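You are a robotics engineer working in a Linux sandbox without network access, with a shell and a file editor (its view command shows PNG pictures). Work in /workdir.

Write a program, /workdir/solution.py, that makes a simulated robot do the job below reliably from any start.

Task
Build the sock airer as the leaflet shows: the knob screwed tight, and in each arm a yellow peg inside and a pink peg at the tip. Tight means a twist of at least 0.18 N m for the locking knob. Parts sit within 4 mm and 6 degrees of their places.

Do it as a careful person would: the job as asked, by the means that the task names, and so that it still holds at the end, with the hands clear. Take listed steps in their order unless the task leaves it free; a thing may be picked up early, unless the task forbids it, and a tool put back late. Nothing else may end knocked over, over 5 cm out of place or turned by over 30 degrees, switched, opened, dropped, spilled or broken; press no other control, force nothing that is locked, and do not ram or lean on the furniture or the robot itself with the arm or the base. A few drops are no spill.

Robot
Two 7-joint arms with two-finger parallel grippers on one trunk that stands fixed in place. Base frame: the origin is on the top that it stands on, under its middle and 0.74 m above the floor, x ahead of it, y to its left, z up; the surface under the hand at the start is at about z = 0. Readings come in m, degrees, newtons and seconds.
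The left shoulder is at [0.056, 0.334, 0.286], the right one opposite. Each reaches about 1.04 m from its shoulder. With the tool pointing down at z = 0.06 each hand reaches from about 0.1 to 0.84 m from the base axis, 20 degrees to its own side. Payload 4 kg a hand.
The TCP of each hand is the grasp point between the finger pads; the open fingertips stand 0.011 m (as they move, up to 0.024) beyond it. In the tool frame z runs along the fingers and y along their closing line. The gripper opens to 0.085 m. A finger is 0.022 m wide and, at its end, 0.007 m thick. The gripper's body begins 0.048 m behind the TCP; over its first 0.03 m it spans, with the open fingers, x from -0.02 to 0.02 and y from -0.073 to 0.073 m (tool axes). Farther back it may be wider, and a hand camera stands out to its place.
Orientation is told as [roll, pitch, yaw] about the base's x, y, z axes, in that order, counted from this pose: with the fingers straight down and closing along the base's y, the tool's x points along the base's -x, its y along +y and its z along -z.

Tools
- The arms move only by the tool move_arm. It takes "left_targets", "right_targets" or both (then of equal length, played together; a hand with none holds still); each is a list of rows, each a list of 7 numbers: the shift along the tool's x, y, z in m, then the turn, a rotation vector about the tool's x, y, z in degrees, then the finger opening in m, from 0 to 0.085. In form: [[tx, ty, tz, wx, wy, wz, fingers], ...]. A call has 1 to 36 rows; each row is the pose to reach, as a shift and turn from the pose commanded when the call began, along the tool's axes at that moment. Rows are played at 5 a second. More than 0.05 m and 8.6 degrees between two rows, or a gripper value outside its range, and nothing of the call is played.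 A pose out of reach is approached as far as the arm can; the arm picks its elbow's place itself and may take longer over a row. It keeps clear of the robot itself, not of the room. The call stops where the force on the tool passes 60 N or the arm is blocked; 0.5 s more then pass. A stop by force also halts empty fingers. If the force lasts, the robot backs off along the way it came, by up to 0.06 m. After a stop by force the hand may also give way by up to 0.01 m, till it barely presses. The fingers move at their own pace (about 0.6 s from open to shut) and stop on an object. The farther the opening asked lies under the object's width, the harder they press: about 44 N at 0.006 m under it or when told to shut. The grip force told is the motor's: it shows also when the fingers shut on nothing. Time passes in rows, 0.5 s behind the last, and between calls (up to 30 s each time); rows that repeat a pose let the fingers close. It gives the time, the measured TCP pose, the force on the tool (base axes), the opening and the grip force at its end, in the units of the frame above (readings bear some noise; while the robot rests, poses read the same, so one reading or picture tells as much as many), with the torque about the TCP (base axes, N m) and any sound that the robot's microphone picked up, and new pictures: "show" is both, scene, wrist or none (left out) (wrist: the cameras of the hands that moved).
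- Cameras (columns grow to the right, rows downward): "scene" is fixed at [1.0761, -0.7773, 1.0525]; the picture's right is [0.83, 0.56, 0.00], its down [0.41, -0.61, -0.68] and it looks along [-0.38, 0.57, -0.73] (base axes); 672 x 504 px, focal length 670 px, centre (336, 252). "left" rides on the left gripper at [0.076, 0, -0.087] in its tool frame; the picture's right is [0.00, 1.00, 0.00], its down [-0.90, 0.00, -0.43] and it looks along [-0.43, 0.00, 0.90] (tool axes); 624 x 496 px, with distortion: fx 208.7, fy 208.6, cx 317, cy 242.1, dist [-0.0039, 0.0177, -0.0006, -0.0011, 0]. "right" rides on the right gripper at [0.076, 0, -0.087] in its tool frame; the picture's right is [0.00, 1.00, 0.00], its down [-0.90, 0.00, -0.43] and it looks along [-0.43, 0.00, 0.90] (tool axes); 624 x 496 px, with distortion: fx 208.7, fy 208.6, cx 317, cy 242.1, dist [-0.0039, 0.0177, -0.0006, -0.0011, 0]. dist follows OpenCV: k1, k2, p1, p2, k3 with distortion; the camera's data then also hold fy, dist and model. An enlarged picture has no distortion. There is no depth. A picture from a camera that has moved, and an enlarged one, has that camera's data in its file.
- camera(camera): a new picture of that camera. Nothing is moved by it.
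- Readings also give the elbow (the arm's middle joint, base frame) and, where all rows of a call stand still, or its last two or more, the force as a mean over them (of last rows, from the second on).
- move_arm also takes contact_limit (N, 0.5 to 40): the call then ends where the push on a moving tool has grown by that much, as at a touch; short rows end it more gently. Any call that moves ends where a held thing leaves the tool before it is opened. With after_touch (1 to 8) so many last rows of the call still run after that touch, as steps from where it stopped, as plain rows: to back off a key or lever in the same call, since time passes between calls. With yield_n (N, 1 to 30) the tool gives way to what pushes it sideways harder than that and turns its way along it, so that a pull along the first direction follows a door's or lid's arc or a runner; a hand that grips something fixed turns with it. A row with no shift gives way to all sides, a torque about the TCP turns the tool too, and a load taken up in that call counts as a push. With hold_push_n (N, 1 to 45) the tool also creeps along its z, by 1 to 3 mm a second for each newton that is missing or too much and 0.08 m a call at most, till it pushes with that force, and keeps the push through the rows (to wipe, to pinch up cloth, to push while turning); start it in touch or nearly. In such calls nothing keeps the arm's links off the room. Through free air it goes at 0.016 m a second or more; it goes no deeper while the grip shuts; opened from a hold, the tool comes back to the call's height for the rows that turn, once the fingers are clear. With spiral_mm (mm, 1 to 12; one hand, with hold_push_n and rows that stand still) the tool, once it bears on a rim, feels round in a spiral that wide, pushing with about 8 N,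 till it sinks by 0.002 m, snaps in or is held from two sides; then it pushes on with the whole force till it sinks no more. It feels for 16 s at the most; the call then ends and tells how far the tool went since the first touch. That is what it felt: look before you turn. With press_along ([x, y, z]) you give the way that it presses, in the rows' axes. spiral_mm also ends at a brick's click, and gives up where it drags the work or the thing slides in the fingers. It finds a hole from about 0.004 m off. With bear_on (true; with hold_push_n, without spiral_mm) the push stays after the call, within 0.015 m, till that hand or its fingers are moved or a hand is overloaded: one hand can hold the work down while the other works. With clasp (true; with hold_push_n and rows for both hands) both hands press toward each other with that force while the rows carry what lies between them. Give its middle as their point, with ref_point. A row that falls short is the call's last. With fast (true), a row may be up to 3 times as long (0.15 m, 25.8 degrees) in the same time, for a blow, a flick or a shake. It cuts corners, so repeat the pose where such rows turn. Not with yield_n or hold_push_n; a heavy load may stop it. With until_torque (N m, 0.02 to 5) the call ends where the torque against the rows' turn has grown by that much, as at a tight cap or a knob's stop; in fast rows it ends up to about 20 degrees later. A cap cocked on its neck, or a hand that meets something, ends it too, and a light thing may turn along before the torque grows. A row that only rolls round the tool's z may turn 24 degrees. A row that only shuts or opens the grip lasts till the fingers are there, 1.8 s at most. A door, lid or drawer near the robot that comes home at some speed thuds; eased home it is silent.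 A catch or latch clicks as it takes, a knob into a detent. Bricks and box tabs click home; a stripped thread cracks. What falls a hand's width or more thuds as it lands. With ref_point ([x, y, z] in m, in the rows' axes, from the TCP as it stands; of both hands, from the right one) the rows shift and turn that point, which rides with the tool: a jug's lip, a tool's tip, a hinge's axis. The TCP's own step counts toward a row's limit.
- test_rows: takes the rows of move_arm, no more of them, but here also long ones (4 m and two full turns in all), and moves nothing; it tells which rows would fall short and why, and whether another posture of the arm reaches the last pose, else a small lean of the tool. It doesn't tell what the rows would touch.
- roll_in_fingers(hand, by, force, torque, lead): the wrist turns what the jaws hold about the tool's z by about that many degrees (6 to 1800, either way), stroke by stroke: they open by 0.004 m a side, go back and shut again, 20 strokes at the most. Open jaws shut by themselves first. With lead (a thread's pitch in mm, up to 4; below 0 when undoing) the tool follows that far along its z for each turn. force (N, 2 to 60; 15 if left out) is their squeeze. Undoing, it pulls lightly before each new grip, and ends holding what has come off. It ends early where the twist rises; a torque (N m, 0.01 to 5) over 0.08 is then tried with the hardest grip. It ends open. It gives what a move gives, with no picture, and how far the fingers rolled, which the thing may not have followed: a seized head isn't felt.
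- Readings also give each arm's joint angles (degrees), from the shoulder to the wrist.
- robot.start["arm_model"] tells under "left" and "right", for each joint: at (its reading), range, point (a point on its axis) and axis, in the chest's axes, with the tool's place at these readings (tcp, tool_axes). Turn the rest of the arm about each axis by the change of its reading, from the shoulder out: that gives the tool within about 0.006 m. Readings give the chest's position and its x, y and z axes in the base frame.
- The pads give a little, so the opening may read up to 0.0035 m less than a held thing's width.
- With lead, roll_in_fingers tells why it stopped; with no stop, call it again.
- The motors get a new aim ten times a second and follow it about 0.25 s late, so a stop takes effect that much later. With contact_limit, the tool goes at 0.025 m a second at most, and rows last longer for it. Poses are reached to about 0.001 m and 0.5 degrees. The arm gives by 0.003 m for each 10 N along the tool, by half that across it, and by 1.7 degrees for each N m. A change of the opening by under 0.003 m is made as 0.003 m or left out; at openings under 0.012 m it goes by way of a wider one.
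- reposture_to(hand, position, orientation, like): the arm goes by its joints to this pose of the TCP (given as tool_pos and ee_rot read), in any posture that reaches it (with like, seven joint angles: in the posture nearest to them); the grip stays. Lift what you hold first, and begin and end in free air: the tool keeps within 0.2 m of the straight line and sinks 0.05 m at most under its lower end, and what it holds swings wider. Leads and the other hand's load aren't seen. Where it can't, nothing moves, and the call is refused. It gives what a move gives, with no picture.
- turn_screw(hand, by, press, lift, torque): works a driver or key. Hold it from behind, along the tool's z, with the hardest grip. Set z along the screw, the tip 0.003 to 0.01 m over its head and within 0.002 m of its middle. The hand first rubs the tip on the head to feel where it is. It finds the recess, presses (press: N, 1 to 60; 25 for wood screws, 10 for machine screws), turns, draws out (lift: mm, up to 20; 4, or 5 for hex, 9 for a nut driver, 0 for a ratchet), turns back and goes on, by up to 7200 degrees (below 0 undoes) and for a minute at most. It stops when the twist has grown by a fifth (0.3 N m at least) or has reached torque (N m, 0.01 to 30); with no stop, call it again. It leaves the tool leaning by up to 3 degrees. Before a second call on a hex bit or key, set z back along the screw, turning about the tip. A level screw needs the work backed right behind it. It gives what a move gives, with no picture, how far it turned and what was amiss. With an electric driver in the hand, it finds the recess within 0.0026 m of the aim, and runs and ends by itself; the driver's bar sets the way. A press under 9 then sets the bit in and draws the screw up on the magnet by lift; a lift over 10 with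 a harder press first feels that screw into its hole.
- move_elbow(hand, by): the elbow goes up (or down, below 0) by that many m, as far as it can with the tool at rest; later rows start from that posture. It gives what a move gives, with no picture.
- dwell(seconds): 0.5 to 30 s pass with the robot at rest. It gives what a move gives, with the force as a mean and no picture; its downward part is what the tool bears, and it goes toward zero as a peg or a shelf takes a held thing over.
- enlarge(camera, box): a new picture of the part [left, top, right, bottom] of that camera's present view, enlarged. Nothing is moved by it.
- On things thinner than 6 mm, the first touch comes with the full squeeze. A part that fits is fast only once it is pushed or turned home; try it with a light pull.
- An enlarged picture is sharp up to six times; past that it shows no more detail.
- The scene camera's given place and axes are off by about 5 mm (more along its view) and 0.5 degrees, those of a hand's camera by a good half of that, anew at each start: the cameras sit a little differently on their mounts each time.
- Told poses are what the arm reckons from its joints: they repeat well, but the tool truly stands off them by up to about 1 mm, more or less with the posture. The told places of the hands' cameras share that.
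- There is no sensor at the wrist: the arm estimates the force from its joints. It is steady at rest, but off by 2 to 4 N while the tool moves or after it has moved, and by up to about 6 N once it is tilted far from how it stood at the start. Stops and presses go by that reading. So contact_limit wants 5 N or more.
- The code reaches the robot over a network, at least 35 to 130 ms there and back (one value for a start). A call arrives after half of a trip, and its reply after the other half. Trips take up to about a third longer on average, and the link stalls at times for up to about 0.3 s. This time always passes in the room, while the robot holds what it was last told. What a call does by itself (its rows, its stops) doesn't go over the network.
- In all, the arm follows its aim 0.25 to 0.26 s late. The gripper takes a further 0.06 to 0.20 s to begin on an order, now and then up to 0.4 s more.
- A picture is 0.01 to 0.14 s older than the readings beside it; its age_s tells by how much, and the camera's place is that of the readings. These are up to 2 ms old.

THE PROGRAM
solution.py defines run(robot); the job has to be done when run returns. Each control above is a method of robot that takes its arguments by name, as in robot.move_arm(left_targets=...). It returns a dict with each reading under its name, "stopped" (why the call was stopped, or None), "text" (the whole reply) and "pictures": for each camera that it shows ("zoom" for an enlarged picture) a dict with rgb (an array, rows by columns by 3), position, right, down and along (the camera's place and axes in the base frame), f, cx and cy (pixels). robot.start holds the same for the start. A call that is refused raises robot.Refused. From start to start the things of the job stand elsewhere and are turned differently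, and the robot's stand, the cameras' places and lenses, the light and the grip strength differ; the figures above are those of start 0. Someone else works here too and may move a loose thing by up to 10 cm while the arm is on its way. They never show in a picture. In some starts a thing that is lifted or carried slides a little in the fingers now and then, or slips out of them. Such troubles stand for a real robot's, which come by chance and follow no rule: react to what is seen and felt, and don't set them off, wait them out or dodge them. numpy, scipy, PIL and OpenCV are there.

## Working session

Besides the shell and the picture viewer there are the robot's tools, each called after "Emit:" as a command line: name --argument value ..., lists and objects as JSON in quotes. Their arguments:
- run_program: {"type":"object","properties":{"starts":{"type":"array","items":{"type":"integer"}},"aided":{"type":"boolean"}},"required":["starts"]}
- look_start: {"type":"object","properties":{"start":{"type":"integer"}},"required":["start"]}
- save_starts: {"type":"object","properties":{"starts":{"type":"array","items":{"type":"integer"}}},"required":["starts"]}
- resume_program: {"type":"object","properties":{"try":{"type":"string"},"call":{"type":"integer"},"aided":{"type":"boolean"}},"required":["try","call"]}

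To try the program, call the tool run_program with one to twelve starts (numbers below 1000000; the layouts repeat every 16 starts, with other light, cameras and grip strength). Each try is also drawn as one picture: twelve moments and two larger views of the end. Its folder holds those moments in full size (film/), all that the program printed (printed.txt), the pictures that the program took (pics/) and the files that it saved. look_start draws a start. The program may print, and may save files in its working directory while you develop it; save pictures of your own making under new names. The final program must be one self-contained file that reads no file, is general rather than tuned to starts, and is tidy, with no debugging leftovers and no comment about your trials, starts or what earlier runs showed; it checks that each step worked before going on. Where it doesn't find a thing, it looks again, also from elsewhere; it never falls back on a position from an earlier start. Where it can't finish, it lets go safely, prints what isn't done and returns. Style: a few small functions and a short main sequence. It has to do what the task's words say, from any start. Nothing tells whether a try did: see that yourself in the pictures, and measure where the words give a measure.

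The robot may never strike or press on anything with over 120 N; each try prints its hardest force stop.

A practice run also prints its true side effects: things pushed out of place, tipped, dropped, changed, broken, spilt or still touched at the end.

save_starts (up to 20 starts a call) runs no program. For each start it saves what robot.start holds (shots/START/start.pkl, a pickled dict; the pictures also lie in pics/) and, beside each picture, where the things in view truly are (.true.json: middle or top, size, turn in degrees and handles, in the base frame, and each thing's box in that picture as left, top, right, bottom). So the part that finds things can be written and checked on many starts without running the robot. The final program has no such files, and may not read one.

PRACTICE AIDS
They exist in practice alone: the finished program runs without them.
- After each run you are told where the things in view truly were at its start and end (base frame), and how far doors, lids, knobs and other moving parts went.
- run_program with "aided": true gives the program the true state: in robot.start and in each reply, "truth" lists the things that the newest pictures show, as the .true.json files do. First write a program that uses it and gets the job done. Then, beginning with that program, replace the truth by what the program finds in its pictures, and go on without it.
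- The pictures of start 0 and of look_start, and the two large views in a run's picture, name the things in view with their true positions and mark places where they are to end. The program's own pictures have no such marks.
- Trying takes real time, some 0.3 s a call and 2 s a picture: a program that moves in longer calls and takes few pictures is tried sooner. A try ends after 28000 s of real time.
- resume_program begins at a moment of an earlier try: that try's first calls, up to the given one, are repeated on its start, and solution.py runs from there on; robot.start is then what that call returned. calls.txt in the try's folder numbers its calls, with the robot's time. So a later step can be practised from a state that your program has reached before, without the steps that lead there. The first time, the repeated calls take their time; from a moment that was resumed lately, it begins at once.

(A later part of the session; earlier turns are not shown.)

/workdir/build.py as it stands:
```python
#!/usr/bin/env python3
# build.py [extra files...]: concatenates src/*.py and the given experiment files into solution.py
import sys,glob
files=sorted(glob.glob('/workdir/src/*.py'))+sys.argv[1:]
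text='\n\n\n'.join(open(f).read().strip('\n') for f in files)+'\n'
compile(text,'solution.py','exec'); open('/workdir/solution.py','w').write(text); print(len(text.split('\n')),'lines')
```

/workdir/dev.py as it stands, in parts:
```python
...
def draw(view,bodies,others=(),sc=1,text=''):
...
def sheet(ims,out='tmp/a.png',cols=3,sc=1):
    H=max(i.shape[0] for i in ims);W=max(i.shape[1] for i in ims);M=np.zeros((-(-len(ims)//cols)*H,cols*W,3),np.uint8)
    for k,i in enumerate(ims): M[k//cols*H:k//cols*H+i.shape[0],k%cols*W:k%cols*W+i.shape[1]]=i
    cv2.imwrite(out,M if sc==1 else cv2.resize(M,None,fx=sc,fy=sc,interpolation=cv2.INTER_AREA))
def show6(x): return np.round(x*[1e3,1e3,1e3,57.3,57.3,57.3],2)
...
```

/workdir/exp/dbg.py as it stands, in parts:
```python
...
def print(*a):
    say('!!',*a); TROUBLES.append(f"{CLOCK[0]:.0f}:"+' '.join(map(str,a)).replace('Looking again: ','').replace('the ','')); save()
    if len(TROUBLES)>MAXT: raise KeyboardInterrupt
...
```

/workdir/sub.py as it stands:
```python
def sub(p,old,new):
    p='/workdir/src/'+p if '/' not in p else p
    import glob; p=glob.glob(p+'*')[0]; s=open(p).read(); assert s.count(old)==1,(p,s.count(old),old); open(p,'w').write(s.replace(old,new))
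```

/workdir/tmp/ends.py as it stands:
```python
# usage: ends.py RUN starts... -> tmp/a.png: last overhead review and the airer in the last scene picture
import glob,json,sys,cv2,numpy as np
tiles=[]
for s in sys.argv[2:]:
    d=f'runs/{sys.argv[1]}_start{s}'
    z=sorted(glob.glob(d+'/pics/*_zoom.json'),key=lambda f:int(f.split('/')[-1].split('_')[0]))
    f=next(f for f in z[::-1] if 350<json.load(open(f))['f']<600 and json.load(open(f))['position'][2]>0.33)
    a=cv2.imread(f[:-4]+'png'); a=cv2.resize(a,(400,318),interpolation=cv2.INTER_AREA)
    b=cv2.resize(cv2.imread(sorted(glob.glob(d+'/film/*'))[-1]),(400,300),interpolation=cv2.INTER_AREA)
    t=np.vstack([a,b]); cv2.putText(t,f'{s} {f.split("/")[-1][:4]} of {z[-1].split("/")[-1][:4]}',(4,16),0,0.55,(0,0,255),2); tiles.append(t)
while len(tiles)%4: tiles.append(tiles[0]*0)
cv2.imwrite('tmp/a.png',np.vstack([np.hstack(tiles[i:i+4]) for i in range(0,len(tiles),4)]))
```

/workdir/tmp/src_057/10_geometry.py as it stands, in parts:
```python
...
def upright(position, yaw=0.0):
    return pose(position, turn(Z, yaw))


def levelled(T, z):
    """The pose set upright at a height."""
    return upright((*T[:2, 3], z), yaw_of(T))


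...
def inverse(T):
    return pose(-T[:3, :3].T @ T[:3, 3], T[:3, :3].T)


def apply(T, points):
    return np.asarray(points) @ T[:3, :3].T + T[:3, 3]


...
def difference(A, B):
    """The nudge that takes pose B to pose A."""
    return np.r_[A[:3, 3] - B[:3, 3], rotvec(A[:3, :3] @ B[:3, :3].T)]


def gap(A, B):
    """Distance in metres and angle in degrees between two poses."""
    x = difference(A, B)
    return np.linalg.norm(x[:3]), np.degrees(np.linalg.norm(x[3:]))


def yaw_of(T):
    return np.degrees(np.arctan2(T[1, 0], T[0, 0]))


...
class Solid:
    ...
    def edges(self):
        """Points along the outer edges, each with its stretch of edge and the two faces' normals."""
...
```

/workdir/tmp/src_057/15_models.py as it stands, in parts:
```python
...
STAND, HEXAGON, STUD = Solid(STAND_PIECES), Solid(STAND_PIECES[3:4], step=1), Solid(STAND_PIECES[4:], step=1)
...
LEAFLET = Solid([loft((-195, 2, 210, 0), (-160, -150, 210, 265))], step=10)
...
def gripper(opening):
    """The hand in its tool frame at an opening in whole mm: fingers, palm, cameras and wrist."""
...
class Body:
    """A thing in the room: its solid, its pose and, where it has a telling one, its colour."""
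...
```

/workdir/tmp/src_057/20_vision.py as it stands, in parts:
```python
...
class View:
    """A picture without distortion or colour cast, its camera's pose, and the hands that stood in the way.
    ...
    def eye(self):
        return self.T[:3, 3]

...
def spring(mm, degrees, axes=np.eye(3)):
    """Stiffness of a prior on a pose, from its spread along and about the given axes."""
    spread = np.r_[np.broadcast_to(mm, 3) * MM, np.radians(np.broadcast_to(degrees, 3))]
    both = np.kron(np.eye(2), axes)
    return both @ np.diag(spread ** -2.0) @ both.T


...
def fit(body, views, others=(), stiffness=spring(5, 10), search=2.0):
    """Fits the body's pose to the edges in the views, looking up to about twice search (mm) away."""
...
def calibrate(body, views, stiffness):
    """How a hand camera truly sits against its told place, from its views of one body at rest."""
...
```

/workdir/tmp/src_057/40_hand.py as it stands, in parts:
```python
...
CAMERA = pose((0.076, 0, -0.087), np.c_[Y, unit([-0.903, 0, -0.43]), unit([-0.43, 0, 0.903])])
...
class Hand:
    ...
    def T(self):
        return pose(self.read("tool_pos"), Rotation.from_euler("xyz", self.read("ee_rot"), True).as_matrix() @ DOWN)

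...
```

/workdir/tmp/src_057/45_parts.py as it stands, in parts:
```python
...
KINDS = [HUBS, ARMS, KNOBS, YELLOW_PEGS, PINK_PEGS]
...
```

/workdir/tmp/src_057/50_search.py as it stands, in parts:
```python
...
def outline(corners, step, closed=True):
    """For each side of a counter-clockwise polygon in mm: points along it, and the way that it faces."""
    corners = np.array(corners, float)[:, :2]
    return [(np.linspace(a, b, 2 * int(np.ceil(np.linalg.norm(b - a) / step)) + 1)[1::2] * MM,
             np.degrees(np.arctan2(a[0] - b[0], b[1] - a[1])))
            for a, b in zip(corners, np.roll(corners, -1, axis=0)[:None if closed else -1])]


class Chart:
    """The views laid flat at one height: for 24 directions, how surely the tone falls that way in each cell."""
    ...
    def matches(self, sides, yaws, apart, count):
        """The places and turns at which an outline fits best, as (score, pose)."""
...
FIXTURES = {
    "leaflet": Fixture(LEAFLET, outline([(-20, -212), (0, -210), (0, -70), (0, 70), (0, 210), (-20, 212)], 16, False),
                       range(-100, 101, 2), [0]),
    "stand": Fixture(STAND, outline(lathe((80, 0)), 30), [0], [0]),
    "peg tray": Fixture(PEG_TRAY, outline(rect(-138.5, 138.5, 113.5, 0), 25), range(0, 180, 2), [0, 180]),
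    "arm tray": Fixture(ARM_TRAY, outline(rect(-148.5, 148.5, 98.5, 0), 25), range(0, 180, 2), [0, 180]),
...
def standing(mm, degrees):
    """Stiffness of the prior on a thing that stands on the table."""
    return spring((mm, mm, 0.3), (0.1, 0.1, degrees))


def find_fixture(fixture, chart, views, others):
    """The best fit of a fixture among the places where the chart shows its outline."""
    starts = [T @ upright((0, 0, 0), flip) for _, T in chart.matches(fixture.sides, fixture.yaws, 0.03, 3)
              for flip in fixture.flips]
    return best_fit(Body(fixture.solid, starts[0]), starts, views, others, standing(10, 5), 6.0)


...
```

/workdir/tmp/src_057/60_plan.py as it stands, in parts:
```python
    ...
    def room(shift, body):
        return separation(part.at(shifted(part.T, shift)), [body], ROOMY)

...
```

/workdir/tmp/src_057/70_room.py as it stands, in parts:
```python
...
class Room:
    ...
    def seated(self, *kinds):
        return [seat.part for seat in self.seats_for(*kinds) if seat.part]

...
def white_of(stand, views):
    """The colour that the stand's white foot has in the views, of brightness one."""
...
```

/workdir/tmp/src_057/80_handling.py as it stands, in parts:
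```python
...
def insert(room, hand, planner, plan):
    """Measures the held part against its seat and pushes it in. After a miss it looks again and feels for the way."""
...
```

View /workdir/tmp/b.png

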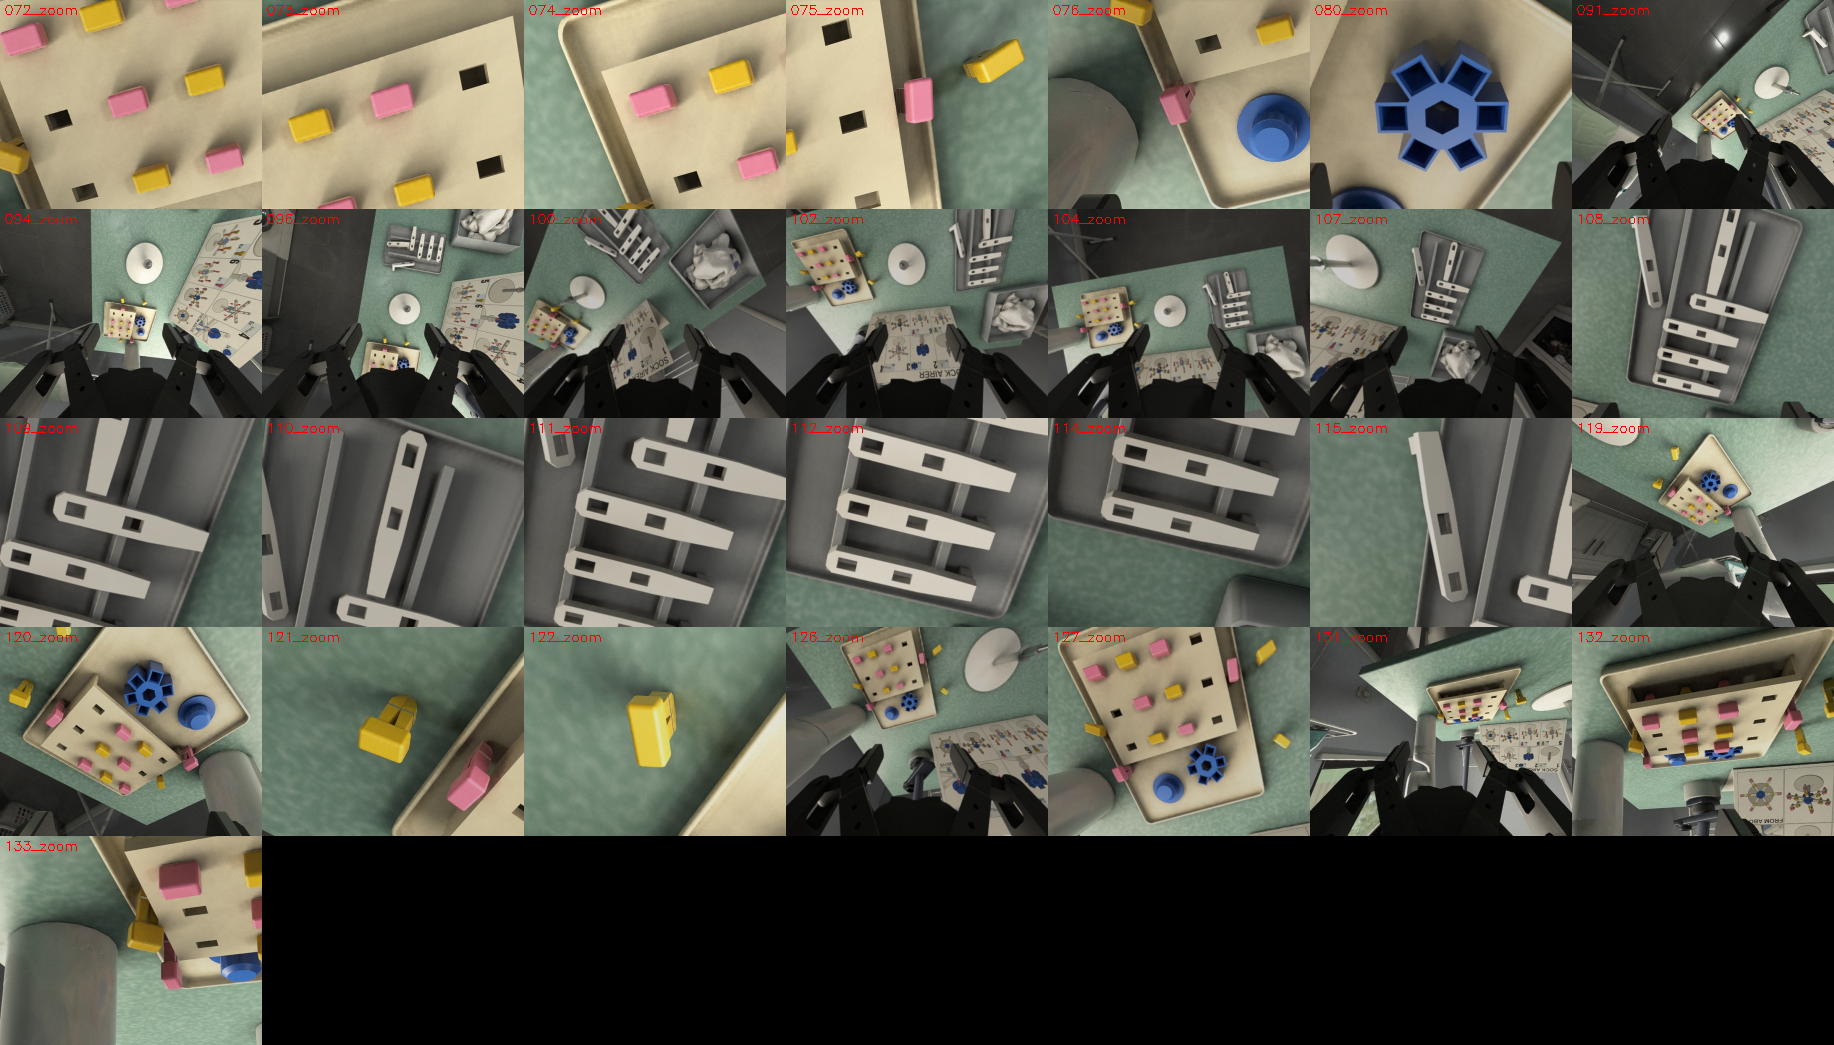

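```bash
cd /workdir && cat dev.py | head -60; cat > tmp/t70.py <<'E'
import sys; sys.path.insert(0,"/workdir"); from dev import *
import json,glob,cv2,time
P='runs/057_start216/pics/'
def load(n,white=np.ones(3)):
    p=json.load(open(P+f'{n:03d}_zoom.json')); p['rgb']=cv2.imread(P+f'{n:03d}_zoom.png')[...,::-1].copy()
    p={k:np.array(v) if isinstance(v,list) else v for k,v in p.items()}
    v=View(p,np.eye(4),white,[]); v.hands=[Body(gripper(85),v.told@inverse(CAMERA))]; return v
z=sorted(int(f.split('/')[-1].split('_')[0]) for f in glob.glob(P+'*zoom.json'))
print(z[:14])
for ns in (z[:6],[91,94,96,100,102,104]):
    views=[load(n) for n in ns]
    chart=Chart(views,(),0.008,(0.45,0),(0.48,0.76),0.004,3); found={}
    for name,fx in FIXTURES.items():
        print('  cand',[(round(float(s),2),(T[:2,3]*1e3).round().tolist(),round(yaw_of(T))) for s,T in chart.matches(fx.sides,fx.yaws,0.03,3)])
        b=find_fixture(fx,chart,views,list(found.values())); print(name,round(b.score,2),round(b.seen),(b.T[:3,3]*1e3).round(),round(yaw_of(b.T),1))
        if b.score>0.35: found[name]=Body(fx.solid,levelled(b.T,0))
E
python3 tmp/t70.py; sed -n '/^class Fit/,/^def refit/p' src/20_vision.py
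```

```text
# development helpers: load the sources, draw overlays
import glob,pickle,json,time,sys
for f in sorted(glob.glob('/workdir/src/*.py')): exec(compile(open(f).read(),f,'exec'))
np.set_printoptions(precision=2,suppress=True,linewidth=170)
def draw(view,bodies,others=(),sc=1,text=''):
    im=cv2.resize(view.image[:,:,::-1].clip(0,255).astype(np.uint8),None,fx=sc,fy=sc,interpolation=cv2.INTER_CUBIC)
    for b in bodies:
        i,o=visible_edges(b,view,[x for x in others if x is not b]);e=b.solid.edges
        p=view.project(apply(b.T,e.points[i]-e.along[i]*.3));q=view.project(apply(b.T,e.points[i]+e.along[i]*.3))
        col={'pink':(255,0,0),'yellow':(0,0,0),'blue':(0,255,255)}.get(b.colour,(0,0,255))
        for a,c in zip(p,q): cv2.line(im,tuple(((a+.5)*sc*16-8).astype(int)),tuple(((c+.5)*sc*16-8).astype(int)),col,1,cv2.LINE_AA,4)
    cv2.putText(im,text,(4,14),0,0.5,(0,0,255),1)
    return im
def sheet(ims,out='tmp/a.png',cols=3,sc=1):
    H=max(i.shape[0] for i in ims);W=max(i.shape[1] for i in ims);M=np.zeros((-(-len(ims)//cols)*H,cols*W,3),np.uint8)
    for k,i in enumerate(ims): M[k//cols*H:k//cols*H+i.shape[0],k%cols*W:k%cols*W+i.shape[1]]=i
    cv2.imwrite(out,M if sc==1 else cv2.resize(M,None,fx=sc,fy=sc,interpolation=cv2.INTER_AREA))
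def show6(x): return np.round(x*[1e3,1e3,1e3,57.3,57.3,57.3],2)
SOL=dict(TENON=TENON,STAND=STAND,HEXAGON=HEXAGON,STUD=STUD,HUB=HUB,ARM=ARM,KNOB=KNOB,PEG=PEG,PEG_TRAY=PEG_TRAY,ARM_TRAY=ARM_TRAY,LEAFLET=LEAFLET,COLUMN=COLUMN,UPPER_ARM=UPPER_ARM,FOREARM=FOREARM)
def rundir(run): return glob.glob(f'/workdir/runs/{run}*')[0]
WH=pickle.load(open('/workdir/tmp/white.pkl','rb'))
def load(run):
    L={e['tag']:e for e in pickle.load(open(rundir(run)+'/log.pkl','rb'))}
    for e in L.values(): e.setdefault('white',WH.get((rundir(run).split('/')[-1],e.get('side')),np.ones(3)))
    return L
def view_of(e):
    p=dict(e['pic'])
    if p['rgb'].ndim<3: p['rgb']=cv2.imdecode(p['rgb'],1)
    return View(p,e['mount'],e['white'],[Body(gripper(round(min(o,.085)/MM)),T) for T,o in e['hands']])
def unpack(L): return [Body(SOL[n],T,c) for n,T,c in L]
def bodies_of(e): return unpack(e.get('bodies',[]))
class Rb: pass
def room_at(run,tag,ql=None,qr=None):
    """a Room as known at a logged view, with the arms in given postures (parked if None)"""
    d=pickle.load(open(rundir(run)+'/room.pkl','rb')); r=Rb(); r.start=d['start']; room=Room(r); e=load(run)[tag]
    for b in unpack(e['things']):
        name={id(LEAFLET):'leaflet',id(STAND):'stand',id(PEG_TRAY):'peg tray',id(ARM_TRAY):'arm tray'}.get(id(b.solid))
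        if name: room.fixtures[name]=b
        else: room.loose.append(Part([k for k in KINDS if k.solid is b.solid and k.colour==b.colour][0],b.T))
    for kind in KINDS:
        if not all(s.part for s in room.seats): break
        room.add_seats(kind)
        for s in room.free_seats(kind):
            for p in room.lying(kind):
                o=s.offset(p.T)
                if o.aside<0.006 and abs(o.above)<0.01 and not s.part: s.part=p; s.home=True; room.loose.remove(p)
    for h,q,m in zip(room.hands,(ql,qr),d['mounts']): h.mount=m; set_q(h,h.parked_posture if q is None else q)
    return room
def set_q(h,q):
    T=h.kinematics.forward(np.array([q],float))[0][0]
    h.readings.update({h.side+'_joint angles':list(q),h.side+'_tool_pos':T[:3,3],h.side+'_ee_rot':Rotation.from_matrix(T[:3,:3]@DOWN).as_euler('xyz',True)})
def nm(b): return next((k for k,v in SOL.items() if v is b.solid),'GRIP')
def why_route(h,goal,obstacles,onward,pr=print):
    begin=h.read('joint angles'); pr('q',begin.round(),'from',(h.T[:3,3]*1e3).round(),'to',(goal[:3,3]*1e3).round(),goal[:3,2].round(2),'tool room',[round(h.tool_room(T,obstacles,0.012)*1e3,1) for T in (h.T,goal)],'postures',[q.round() for q in h.postures([goal,*onward],obstacles)])
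    for rows in list(h.routes(h.T,goal))[::2]:
        poses=rows+through([goal,*onward]); P=[begin]
        for T in poses: P.append(h.kinematics.settle(P[-1][None],T[None],2)[0])
        m=h.kinematics.margin(np.array(P),np.array([h.T,*poses])); i=m[1:].argmin()
        R=[min(h.tool_room(T,obstacles,0.012) if k<len(rows) else 1,h.limb_room(q,obstacles,0.012)) for k,(T,q) in enumerate(zip(poses,P[1:]))]; j=np.argmin(R)
        w=min(((separation(a,[b],0.02),nm(a),nm(b)) for a in [Body(gripper(h.opening),poses[j]),*h.limbs(P[j+1])] for b in obstacles))
[6, 8, 11, 15, 17, 20, 23, 25, 28, 34, 36, 39, 45, 46]
  cand [(0.9, [274.0, -128.0], 42), (0.86, [346.0, 412.0], 46), (0.85, [318.0, 152.0], -46)]
leaflet 0.65 4548 [ 273. -126.    0.] 42.9
  cand [(0.99, [442.0, 0.0], 0), (0.7, [622.0, -292.0], 0), (0.68, [546.0, -620.0], 0)]
stand 0.64 6610 [444.  -3.  -0.] -0.7
  cand [(0.9, [242.0, 232.0], 46), (0.83, [554.0, -564.0], 46), (0.79, [578.0, -588.0], 48)]
peg tray 0.63 18895 [241. 230.  -0.] 44.8
  cand [(0.92, [662.0, -220.0], 44), (0.8, [714.0, -168.0], 46), (0.79, [606.0, -564.0], 132)]
arm tray 0.64 15173 [ 660. -219.    0.] 44.8
  cand [(0.88, [274.0, -128.0], 42), (0.85, [346.0, 412.0], 46), (0.85, [318.0, 152.0], -46)]
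leaflet 0.63 4658 [ 276. -126.   -0.] 41.7
  cand [(0.99, [442.0, 0.0], 0), (0.7, [626.0, -288.0], 0), (0.7, [542.0, -568.0], 0)]
stand 0.64 6631 [444.  -3.  -0.] -0.8
  cand [(0.9, [242.0, 232.0], 44), (0.83, [554.0, -564.0], 46), (0.79, [578.0, -588.0], 42)]
peg tray 0.62 18884 [240. 230.  -0.] 44.9
  cand [(0.92, [662.0, -220.0], 44), (0.79, [714.0, -168.0], 44), (0.79, [610.0, -560.0], 134)]
arm tray 0.64 15143 [ 660. -219.    0.] 44.8
class Fit(namedtuple("Fit", "T score seen weakest covered washed", defaults=(0, 0, 0, 1, 0))):
    """A pose and what speaks for it.

    Score is the share of the visible edges found there, and weakest that share in the worst direction.
    Seen is the length of edge in view, in mm. Covered is the share of the colour there that is explained,
    and washed the share of the edges that is lost in glare.
    """

    @property
    def evidence(self):
        return (self.score * self.covered ** 2 - 0.35) * self.seen


def slide(body, view, others, reach, count=1):
    """Slides the body across the view, by up to reach (mm), to places where its edges roughly meet the picture's."""
    (i, outline), edges, scale = visible_edges(body, view, others), body.solid.edges, view.pixels_per_mm(body.middle)
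    if not len(i):
        return []
    uv, ahead = (view.project(apply(body.T, edges.points[i] + k * edges.along[i])) for k in (0, 1))
    way = np.rint(np.arctan2(*(ahead - uv).T) / np.pi * 12).astype(int) % 12
    length = np.linalg.norm(ahead - uv, axis=1) / scale * np.where(outline, 1.0, 0.6)
    shifts = np.array(list(itertools.product(np.arange(-reach, reach + 0.1, 1.25), repeat=2)))
    x, y = np.clip(np.rint((uv + scale * shifts[:, None]) / 2).astype(int), 0, view.size // 2 - 1).T
    score = length @ view.ridges(round(0.45 * scale))[way[:, None], y, x] / length.sum()
    places = []
    for _ in range(count):
        best = score.argmax()
        places.append(Fit(shifted(body.T, view.T[:3, :2] @ shifts[best] * MM), score[best], length.sum()))
        score[np.linalg.norm(shifts - shifts[best], axis=1) < 2] = 0
    return places


def fit(body, views, others=(), stiffness=spring(5, 10), search=2.0):
    """Fits the body's pose to the edges in the views, looking up to about twice search (mm) away."""
    moved, finest = body.at(body.T), 0.15 if len(views) == 1 else 0.3
    for k, width in enumerate(search_widths(search, finest)):
        if k % 2 == 0:
            shown = [(view, visible_edges(moved, view, others)) for view in views]
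            shown = [(view, visible) for view, visible in shown if len(visible[0])]
        if not shown:
            return Fit(body.T)
        scales = [view.pixels_per_mm(moved.middle) for view, _ in shown]
        sigmas = [max(width * scale, 1.2) for scale in scales]
        matches = [match_edges(moved, view, visible, sigma) for (view, visible), sigma in zip(shown, sigmas)]
        slope, offset, weight, found, length, normal, washed = (np.concatenate(column) for column in zip(*matches))
        counts = [len(m.offset) for m in matches]
        moved.T = nudged(moved.T, robust_step(slope, offset, weight, np.repeat(sigmas, counts), stiffness,
                                              difference(body.T, moved.T)))
    shares = np.linalg.solve((normal.T * length) @ normal + 0.01 * np.eye(2), (normal.T * length * found) @ normal)
    return Fit(moved.T, found @ length / length.sum(), np.sum(length / np.repeat(scales, counts)),
               np.linalg.eigvals(shares).real.min(), coverage(moved, views[0], others), np.mean(washed * (1 - found)))


def best_fit(body, starts, views, others, stiffness, search, enough=1.0):
    """The best of the fits from several starting poses; it stops at one that is good enough."""
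    fits = []
    for T in starts:
        fits.append(fit(body.at(T), views, others, stiffness, search))
        if min(fits[-1].score, fits[-1].covered) >= enough:
            break
    return max(fits, key=lambda found: found.evidence, default=Fit(body.T))


def refit(body, view, others, stiffness, reach, besides=()):
```

```bash
cd /workdir && cat > tmp/t71.py <<'E'
import sys; sys.path.insert(0,"/workdir"); from dev import *
P='runs/057_start216/pics/'
def ld(n,mount=np.eye(4),white=np.ones(3)):
    p=json.load(open(P+f'{n:03d}_zoom.json')); p['rgb']=cv2.imread(P+f'{n:03d}_zoom.png')[...,::-1].copy()
    p={k:np.array(v) if isinstance(v,list) else v for k,v in p.items()}
    v=View(p,mount,white,[]); v.hands=[Body(gripper(85),v.told@inverse(CAMERA))]; return v
stand=Body(STAND,upright((0.443,-0.003,0))); cal={}
for side,ns in (('right',(23,25,28)),('left',(34,36,39))):
    vs=[ld(n) for n in ns]; m,T=calibrate(stand,vs,spring((10,10,0.2),0.05)); stand=Body(STAND,levelled(T,0)); cal[side]=(m,white_of(stand,vs)); print(side,show6(difference(m,np.eye(4))),cal[side][1])
if __name__=='__main__':
  views=[ld(n,*cal['left' if k<3 else 'right']) for k,n in enumerate([91,94,96,100,102,104])]
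  chart=Chart(views,(),0.008,(0.45,0),(0.48,0.76),0.004,3); fx=FIXTURES['leaflet']; ims=[]
  for s,T in chart.matches(fx.sides,fx.yaws,0.03,6):
    b=fit(Body(LEAFLET,T),views,[],standing(10,5),6.0); print(round(float(s),2),(T[:2,3]*1e3).round(),round(yaw_of(T)),'->',round(b.score,2),round(b.seen),round(b.evidence),(b.T[:3,3]*1e3).round(),round(yaw_of(b.T),1))
E
python3 tmp/t71.py
```

```text
right [ 1.91  0.46  6.43 -0.14  0.14  0.14] [1.06 1.01 0.93]
left [ 1.02  3.35 -0.71  0.11  0.12  0.09] [1.05 1.02 0.93]
0.92 [350. 404.] 46 -> 0.36 7063 45 [353. 404.  -0.] 45.3
0.85 [318. 148.] -46 -> 0.32 4442 -143 [312. 146.  -0.] -47.9
0.85 [266. 104.] -44 -> 0.48 4250 565 [260. 101.   0.] -45.1
0.81 [ 634. -452.] 40 -> 0.3 4681 -226 [ 634. -450.    0.] 39.8
0.8 [ 602. -144.] -46 -> 0.29 9769 -569 [ 604. -141.   -0.] -46.0
0.81 [514. 244.] 44 -> 0.34 9019 -48 [512. 247.  -0.] 45.1
```

```bash
cd /workdir && cat > tmp/t72.py <<'E'
import sys; sys.path.insert(0,"/workdir"); sys.path.insert(0,"/workdir/tmp"); from t71 import *
ims=[]
for label,c in (('cal',cal),('white only',{k:(np.eye(4),v[1]) for k,v in cal.items()}),('mount only',{k:(v[0],np.ones(3)) for k,v in cal.items()})):
  views=[ld(n,*c['left' if k<3 else 'right']) for k,n in enumerate([91,94,96,100,102,104])]
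  chart=Chart(views,(),0.008,(0.45,0),(0.48,0.76),0.004,3); fx=FIXTURES['leaflet']
  print(label,[(round(float(s),2),(T[:2,3]*1e3).round().tolist(),round(yaw_of(T))) for s,T in chart.matches(fx.sides,fx.yaws,0.03,12)])
  t=time.time(); b=fit(Body(LEAFLET,upright((0.274,-0.128,0),42)),views,[],standing(10,5),6.0); print('  true start',round(b.score,2),round(b.seen),round(b.evidence),(b.T[:3,3]*1e3).round(),round(yaw_of(b.T),1),time.time()-t)
  for pts,facing in fx.sides:
    p=apply(b.T,np.c_[pts,0*pts[:,0]]); ij=np.rint((p[:,:2]-chart.grid[0,0,:2])/chart.cell).astype(int); print('   ',chart.edges[round((facing+42)/15)%24][ij[:,0],ij[:,1]].round(1),end='')
  print()
  if label=='cal': ims=[draw(v,[Body(LEAFLET,b.T)]) for v in views]
sheet(ims,'tmp/b.png',3,0.8)
E
python3 tmp/t72.py
```

```text
right [ 1.91  0.46  6.43 -0.14  0.14  0.14] [1.06 1.01 0.93]
left [ 1.02  3.35 -0.71  0.11  0.12  0.09] [1.05 1.02 0.93]
cal [(0.92, [350.0, 404.0], 46), (0.85, [318.0, 148.0], -46), (0.85, [266.0, 104.0], -44), (0.81, [634.0, -452.0], 40), (0.8, [602.0, -144.0], -46), (0.81, [514.0, 244.0], 44), (0.78, [622.0, 132.0], 44), (0.78, [274.0, -132.0], 42), (0.78, [658.0, -432.0], 32), (0.75, [718.0, -312.0], 40), (0.78, [694.0, 60.0], 44), (0.77, [686.0, -340.0], 44)]
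  true start 0.71 4550 1658 [ 273. -128.    0.] 41.3 0.062366485595703125
    [0.8 1. ]    [1. 1. 1. 1. 1. 1. 1. 1. 1.]    [1.  1.  0.9 1.  1.  1.  1.  1.  1. ]    [1.  1.  1.  0.9 1.  0.9 0.9 0.8 0.3]    [0. 0.]
white only [(0.88, [274.0, -128.0], 42), (0.85, [346.0, 412.0], 46), (0.85, [318.0, 152.0], -46), (0.81, [270.0, 104.0], -44), (0.8, [602.0, -140.0], -44), (0.81, [638.0, -452.0], 38), (0.8, [626.0, 136.0], 46), (0.81, [514.0, 252.0], 44), (0.8, [662.0, -432.0], 32), (0.83, [730.0, 28.0], 44), (0.76, [690.0, -336.0], -44), (0.75, [722.0, -308.0], 44)]
  true start 0.64 4658 1344 [ 276. -126.   -0.] 41.7 0.05580472946166992
    [0.9 1. ]    [1. 1. 1. 1. 1. 1. 1. 1. 1.]    [1.  1.  0.9 1.  1.  1.  1.  1.  1. ]    [0.9 1.  1.  0.9 0.9 0.9 0.9 0.9 0.8]    [0.4 0.3]
mount only [(0.92, [350.0, 404.0], 46), (0.86, [318.0, 148.0], -46), (0.85, [266.0, 104.0], -44), (0.81, [634.0, -452.0], 40), (0.81, [602.0, -144.0], -46), (0.81, [514.0, 244.0], 44), (0.78, [622.0, 132.0], 44), (0.78, [274.0, -132.0], 42), (0.78, [658.0, -432.0], 32), (0.78, [694.0, 60.0], 44), (0.76, [718.0, -312.0], 40), (0.8, [730.0, 24.0], 44)]
  true start 0.71 4550 1652 [ 273. -128.    0.] 41.3 0.056687116622924805
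    [0.8 1. ]    [1. 1. 1. 1. 1. 1. 1. 1. 1.]    [1.  1.  0.9 1.  1.  1.  1.  1.  1. ]    [1.  1.  1.  0.9 1.  0.9 0.9 0.8 0.2]    [0. 0.]
```

View /workdir/tmp/b.png

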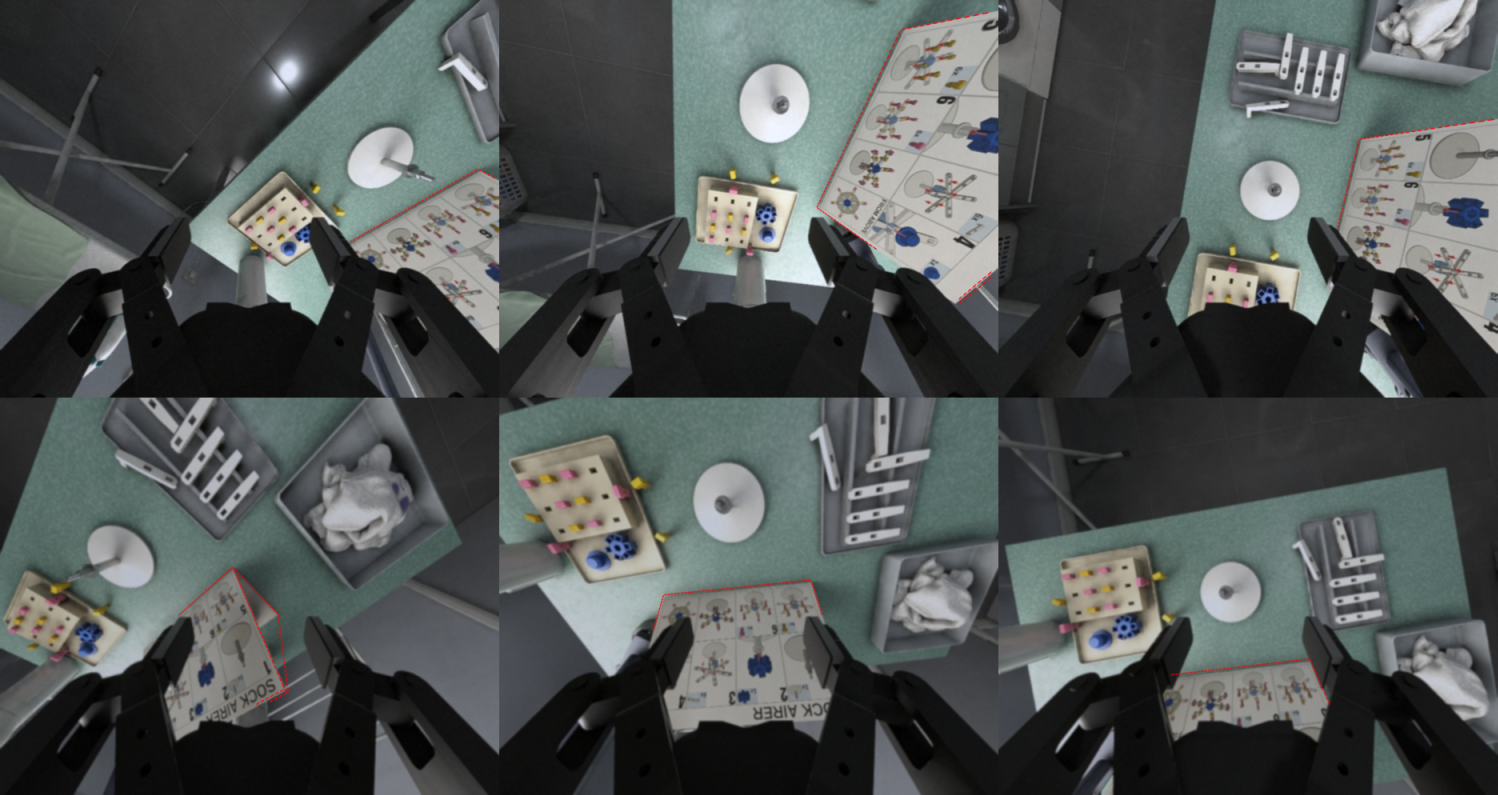

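```bash
cd /workdir && python3 - <<'E'
from sub import sub
sub('50','''Fixture = namedtuple("Fixture", "solid sides yaws flips")''','''Fixture = namedtuple("Fixture", "solid sides yaws flips places")''')
sub('50','''range(-100, 101, 2), [0]),''','''range(-100, 101, 2), [0], 30),''')
sub('50','''[0], [0]),''','''[0], [0], 3),''')
sub('50','''113.5, 0), 25), range(0, 180, 2), [0, 180]),''','''113.5, 0), 25), range(0, 180, 2), [0, 180], 3),''')
sub('50','''98.5, 0), 25), range(0, 180, 2), [0, 180]),''','''98.5, 0), 25), range(0, 180, 2), [0, 180], 3),''')
sub('50','''def find_fixture(fixture, chart, views, others):
    """The best fit of a fixture among the places where the chart shows its outline."""
    starts = [T @ upright((0, 0, 0), flip) for _, T in chart.matches(fixture.sides, fixture.yaws, 0.03, 3)
              for flip in fixture.flips]
''','''def find_fixture(fixture, chart, views, others, known):
    """The best fit of a fixture among the places where the chart shows its outline and, if known, where it last stood."""
    starts = [T @ upright((0, 0, 0), flip) for _, T in chart.matches(fixture.sides, fixture.yaws, 0.03, fixture.places)
              for flip in fixture.flips] + ([known.T] if known else [])
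''')
sub('70','''[*found.values(), *room.seated(*KINDS)])''','''[*found.values(), *room.seated(*KINDS)], room.fixtures.get(name))''')
E
cat > tmp/t73.py <<'E'
import sys; sys.path.insert(0,"/workdir"); from dev import *
def ld(f):
    p=json.load(open(f)); p['rgb']=cv2.imread(f[:-4]+'png')[...,::-1].copy()
    p={k:np.array(v) if isinstance(v,list) else v for k,v in p.items()}
    v=View(p,np.eye(4),np.ones(3),[]); v.hands=[Body(gripper(85),v.told@inverse(CAMERA))]; return v
for d in sys.argv[1:]:
    z=sorted(glob.glob(d+'/pics/*zoom.json'),key=lambda f:int(f.split('/')[-1].split('_')[0]))
    J=[json.load(open(f)) for f in z]; P=np.array([j['position'] for j in J])
    sets=[i for i in range(len(z)-5) if np.abs(P[i:i+6]-P[:6]).max()<0.02]
    for i in sets[:1]+sets[1:][-2:]:
        views=[ld(f) for f in z[i:i+6]]; chart=Chart(views,(),0.008,(0.45,0),(0.48,0.76),0.004,3); out=[]
        fx=FIXTURES['leaflet']; t=time.time()
        F=[fit(Body(LEAFLET,T),views,[],standing(10,5),6.0) for s,T in chart.matches(fx.sides,fx.yaws,0.03,30)]
        k=int(np.argmax([f.evidence for f in F])); b=F[k]; rival=max((f for f in F if gap(f.T,b.T)[0]>0.05),key=lambda f:f.evidence)
        line=f"{d[5:]} {i:3d} leaflet rank {k} sc {b.score:.2f} ev {b.evidence:.0f} at {(b.T[:2,3]*1e3).round()} {yaw_of(b.T):.0f} rival {rival.score:.2f} {rival.evidence:.0f} {time.time()-t:.0f}s |"
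        for name in list(FIXTURES)[1:]:
            m=chart.matches(FIXTURES[name].sides,FIXTURES[name].yaws,0.03,3); line+=f" {m[0][0]:.2f}/{m[2][0]:.2f}"
        print(line,flush=True)
E
(timeout 270 python3 tmp/t73.py runs/057_start2{07,08,09,10,11,12,13,14,15,16,19} > tmp/o1.txt &) ; timeout 270 python3 tmp/t73.py runs/049_start{192,195,196,197,198,199,200,202,204,205,206} > tmp/o2.txt; sleep 5; cat tmp/o1.txt tmp/o2.txt
```

```text
057_start207   0 leaflet rank 0 sc 0.56 ev 1402 at [308. -60.] -7 rival 0.40 322 2s | 0.99/0.67 0.95/0.80 0.91/0.78
057_start207 147 leaflet rank 0 sc 0.68 ev 2228 at [302. -61.] -9 rival 0.38 204 3s | 0.94/0.70 0.95/0.77 0.90/0.78
057_start207 244 leaflet rank 0 sc 0.68 ev 2239 at [302. -61.] -9 rival 0.41 364 3s | 0.83/0.58 0.92/0.74 0.91/0.71
057_start208   0 leaflet rank 0 sc 0.70 ev 2347 at [287. -11.] -5 rival 0.39 198 2s | 0.99/0.64 0.94/0.73 0.89/0.80
057_start209   0 leaflet rank 0 sc 0.66 ev 2095 at [275. -14.] -4 rival 0.45 617 3s | 0.99/0.70 0.95/0.76 0.93/0.84
057_start209  69 leaflet rank 0 sc 0.63 ev 1868 at [275. -15.] -4 rival 0.42 465 3s | 0.89/0.62 0.95/0.78 0.91/0.86
057_start210   0 leaflet rank 0 sc 0.51 ev 1115 at [323. -56.] -7 rival 0.37 108 2s | 0.99/0.65 0.94/0.75 0.91/0.81
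057_start210 157 leaflet rank 1 sc 0.51 ev 1093 at [323. -59.] -9 rival 0.42 448 2s | 0.81/0.54 0.93/0.71 0.90/0.73
057_start211   0 leaflet rank 0 sc 0.70 ev 2324 at [286.  -8.] 5 rival 0.39 225 2s | 0.98/0.67 0.96/0.77 0.87/0.80
057_start211  45 leaflet rank 0 sc 0.67 ev 2186 at [286.  -8.] 5 rival 0.38 152 2s | 0.97/0.64 0.96/0.75 0.86/0.79
057_start212   0 leaflet rank 0 sc 0.66 ev 2060 at [276. -21.] 5 rival 0.50 784 2s | 0.98/0.68 0.96/0.72 0.92/0.85
057_start213   0 leaflet rank 0 sc 0.59 ev 1651 at [310. -52.] -5 rival 0.38 214 2s | 0.99/0.65 0.95/0.76 0.87/0.78
057_start214   0 leaflet rank 0 sc 0.65 ev 2069 at [314.  10.] 5 rival 0.37 146 3s | 0.98/0.62 0.94/0.74 0.89/0.83
057_start214 176 leaflet rank 0 sc 0.62 ev 1886 at [315.  11.] 5 rival 0.37 138 2s | 0.84/0.54 0.93/0.71 0.89/0.78
057_start215   0 leaflet rank 0 sc 0.64 ev 1399 at [ 359. -171.] 43 rival 0.49 921 2s | 0.99/0.62 0.94/0.82 0.91/0.76
057_start215  45 leaflet rank 0 sc 0.65 ev 1451 at [ 360. -171.] 42 rival 0.48 865 3s | 0.99/0.63 0.93/0.81 0.92/0.79
057_start216   0 leaflet rank 0 sc 0.65 ev 1353 at [ 273. -126.] 43 rival 0.47 571 2s | 0.99/0.68 0.90/0.79 0.92/0.79
057_start216 403 leaflet rank 0 sc 0.64 ev 1308 at [ 273. -126.] 43 rival 0.46 531 2s | 0.99/0.73 0.90/0.79 0.92/0.79
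049_start192   0 leaflet rank 0 sc 0.67 ev 2173 at [292. -10.] -5 rival 0.46 582 3s | 0.98/0.65 0.95/0.74 0.93/0.83
049_start195   0 leaflet rank 0 sc 0.74 ev 2663 at [291.  -7.] 5 rival 0.46 651 3s | 0.98/0.70 0.96/0.75 0.90/0.79
049_start195 556 leaflet rank 0 sc 0.74 ev 2689 at [291.  -7.] 5 rival 0.44 597 2s | 0.81/0.57 0.96/0.75 0.91/0.72
049_start195 576 leaflet rank 0 sc 0.73 ev 2605 at [291.  -7.] 5 rival 0.46 569 3s | 0.82/0.55 0.96/0.74 0.91/0.72
049_start196   0 leaflet rank 0 sc 0.76 ev 2711 at [276. -23.] 4 rival 0.45 701 2s | 0.99/0.68 0.97/0.79 0.91/0.82
049_start197   0 leaflet rank 0 sc 0.60 ev 1729 at [310. -46.] -4 rival 0.39 287 2s | 0.97/0.63 0.96/0.74 0.90/0.83
049_start197  46 leaflet rank 0 sc 0.58 ev 1593 at [310. -47.] -4 rival 0.37 97 3s | 0.93/0.62 0.96/0.74 0.89/0.83
049_start198   0 leaflet rank 0 sc 0.66 ev 2158 at [312.  12.] 6 rival 0.40 362 2s | 0.99/0.64 0.95/0.76 0.93/0.81
049_start199   0 leaflet rank 0 sc 0.65 ev 1408 at [ 356. -168.] 43 rival 0.46 706 2s | 0.98/0.61 0.93/0.79 0.91/0.81
049_start200   0 leaflet rank 0 sc 0.76 ev 1850 at [ 267. -131.] 42 rival 0.45 468 2s | 0.99/0.72 0.94/0.81 0.91/0.81
049_start200  68 leaflet rank 1 sc 0.73 ev 1712 at [ 267. -130.] 42 rival 0.43 380 2s | 0.94/0.63 0.93/0.78 0.91/0.78
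049_start202   0 leaflet rank 0 sc 0.54 ev 1315 at [317. -19.] 6 rival 0.35 31 2s | 0.98/0.67 0.94/0.79 0.93/0.82
049_start204   0 leaflet rank 0 sc 0.68 ev 2183 at [287. -53.] -0 rival 0.39 260 2s | 0.99/0.64 0.97/0.77 0.91/0.85
049_start204  83 leaflet rank 0 sc 0.51 ev 1075 at [283. -53.] 1 rival 0.40 254 2s | 0.86/0.57 0.94/0.76 0.89/0.83
049_start204 146 leaflet rank 0 sc 0.76 ev 2739 at [285. -55.] -1 rival 0.41 436 2s | 0.84/0.59 0.93/0.73 0.89/0.82
049_start205   0 leaflet rank 0 sc 0.68 ev 1539 at [ 280. -136.] 43 rival 0.40 211 2s | 0.98/0.72 0.93/0.81 0.90/0.78
049_start206   0 leaflet rank 0 sc 0.71 ev 1724 at [ 319. -139.] 44 rival 0.46 645 2s | 0.99/0.72 0.96/0.83 0.91/0.84
```

```bash
cd /workdir && python3 build.py && python3 -m py_compile solution.py && python3 tmp/unused.py; awk 'length>140' solution.py | wc -l; wc -l solution.py; diff solution.py tmp/solution_057.py
```

```text
2272 lines
0
2271 solution.py
1120c1120
< Fixture = namedtuple("Fixture", "solid sides yaws flips places")
---
> Fixture = namedtuple("Fixture", "solid sides yaws flips")
1123,1126c1123,1126
<                        range(-100, 101, 2), [0], 30),
<     "stand": Fixture(STAND, outline(lathe((80, 0)), 30), [0], [0], 3),
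<     "peg tray": Fixture(PEG_TRAY, outline(rect(-138.5, 138.5, 113.5, 0), 25), range(0, 180, 2), [0, 180], 3),
<     "arm tray": Fixture(ARM_TRAY, outline(rect(-148.5, 148.5, 98.5, 0), 25), range(0, 180, 2), [0, 180], 3),
---
>                        range(-100, 101, 2), [0]),
>     "stand": Fixture(STAND, outline(lathe((80, 0)), 30), [0], [0]),
>     "peg tray": Fixture(PEG_TRAY, outline(rect(-138.5, 138.5, 113.5, 0), 25), range(0, 180, 2), [0, 180]),
>     "arm tray": Fixture(ARM_TRAY, outline(rect(-148.5, 148.5, 98.5, 0), 25), range(0, 180, 2), [0, 180]),
1135,1138c1135,1138
< def find_fixture(fixture, chart, views, others, known):
<     """The best fit of a fixture among the places where the chart shows its outline and, if known, where it last stood."""
<     starts = [T @ upright((0, 0, 0), flip) for _, T in chart.matches(fixture.sides, fixture.yaws, 0.03, fixture.places)
<               for flip in fixture.flips] + ([known.T] if known else [])
---
> def find_fixture(fixture, chart, views, others):
>     """The best fit of a fixture among the places where the chart shows its outline."""
>     starts = [T @ upright((0, 0, 0), flip) for _, T in chart.matches(fixture.sides, fixture.yaws, 0.03, 3)
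>               for flip in fixture.flips]
1619c1619
<             best = find_fixture(fixture, chart, views, [*found.values(), *room.seated(*KINDS)], room.fixtures.get(name))
---
>             best = find_fixture(fixture, chart, views, [*found.values(), *room.seated(*KINDS)])
```

```bash
cd /workdir && python3 tmp/ends.py 057 207 208 209 210 211 212 213 214 215 219; ls -la tmp/a.png
```

```text
-rw-r--r-- 1 agent agent 3750229 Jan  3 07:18 tmp/a.png
```

```bash
cd /workdir && cp solution.py tmp/solution_058.py
```

```text
(no output)
```

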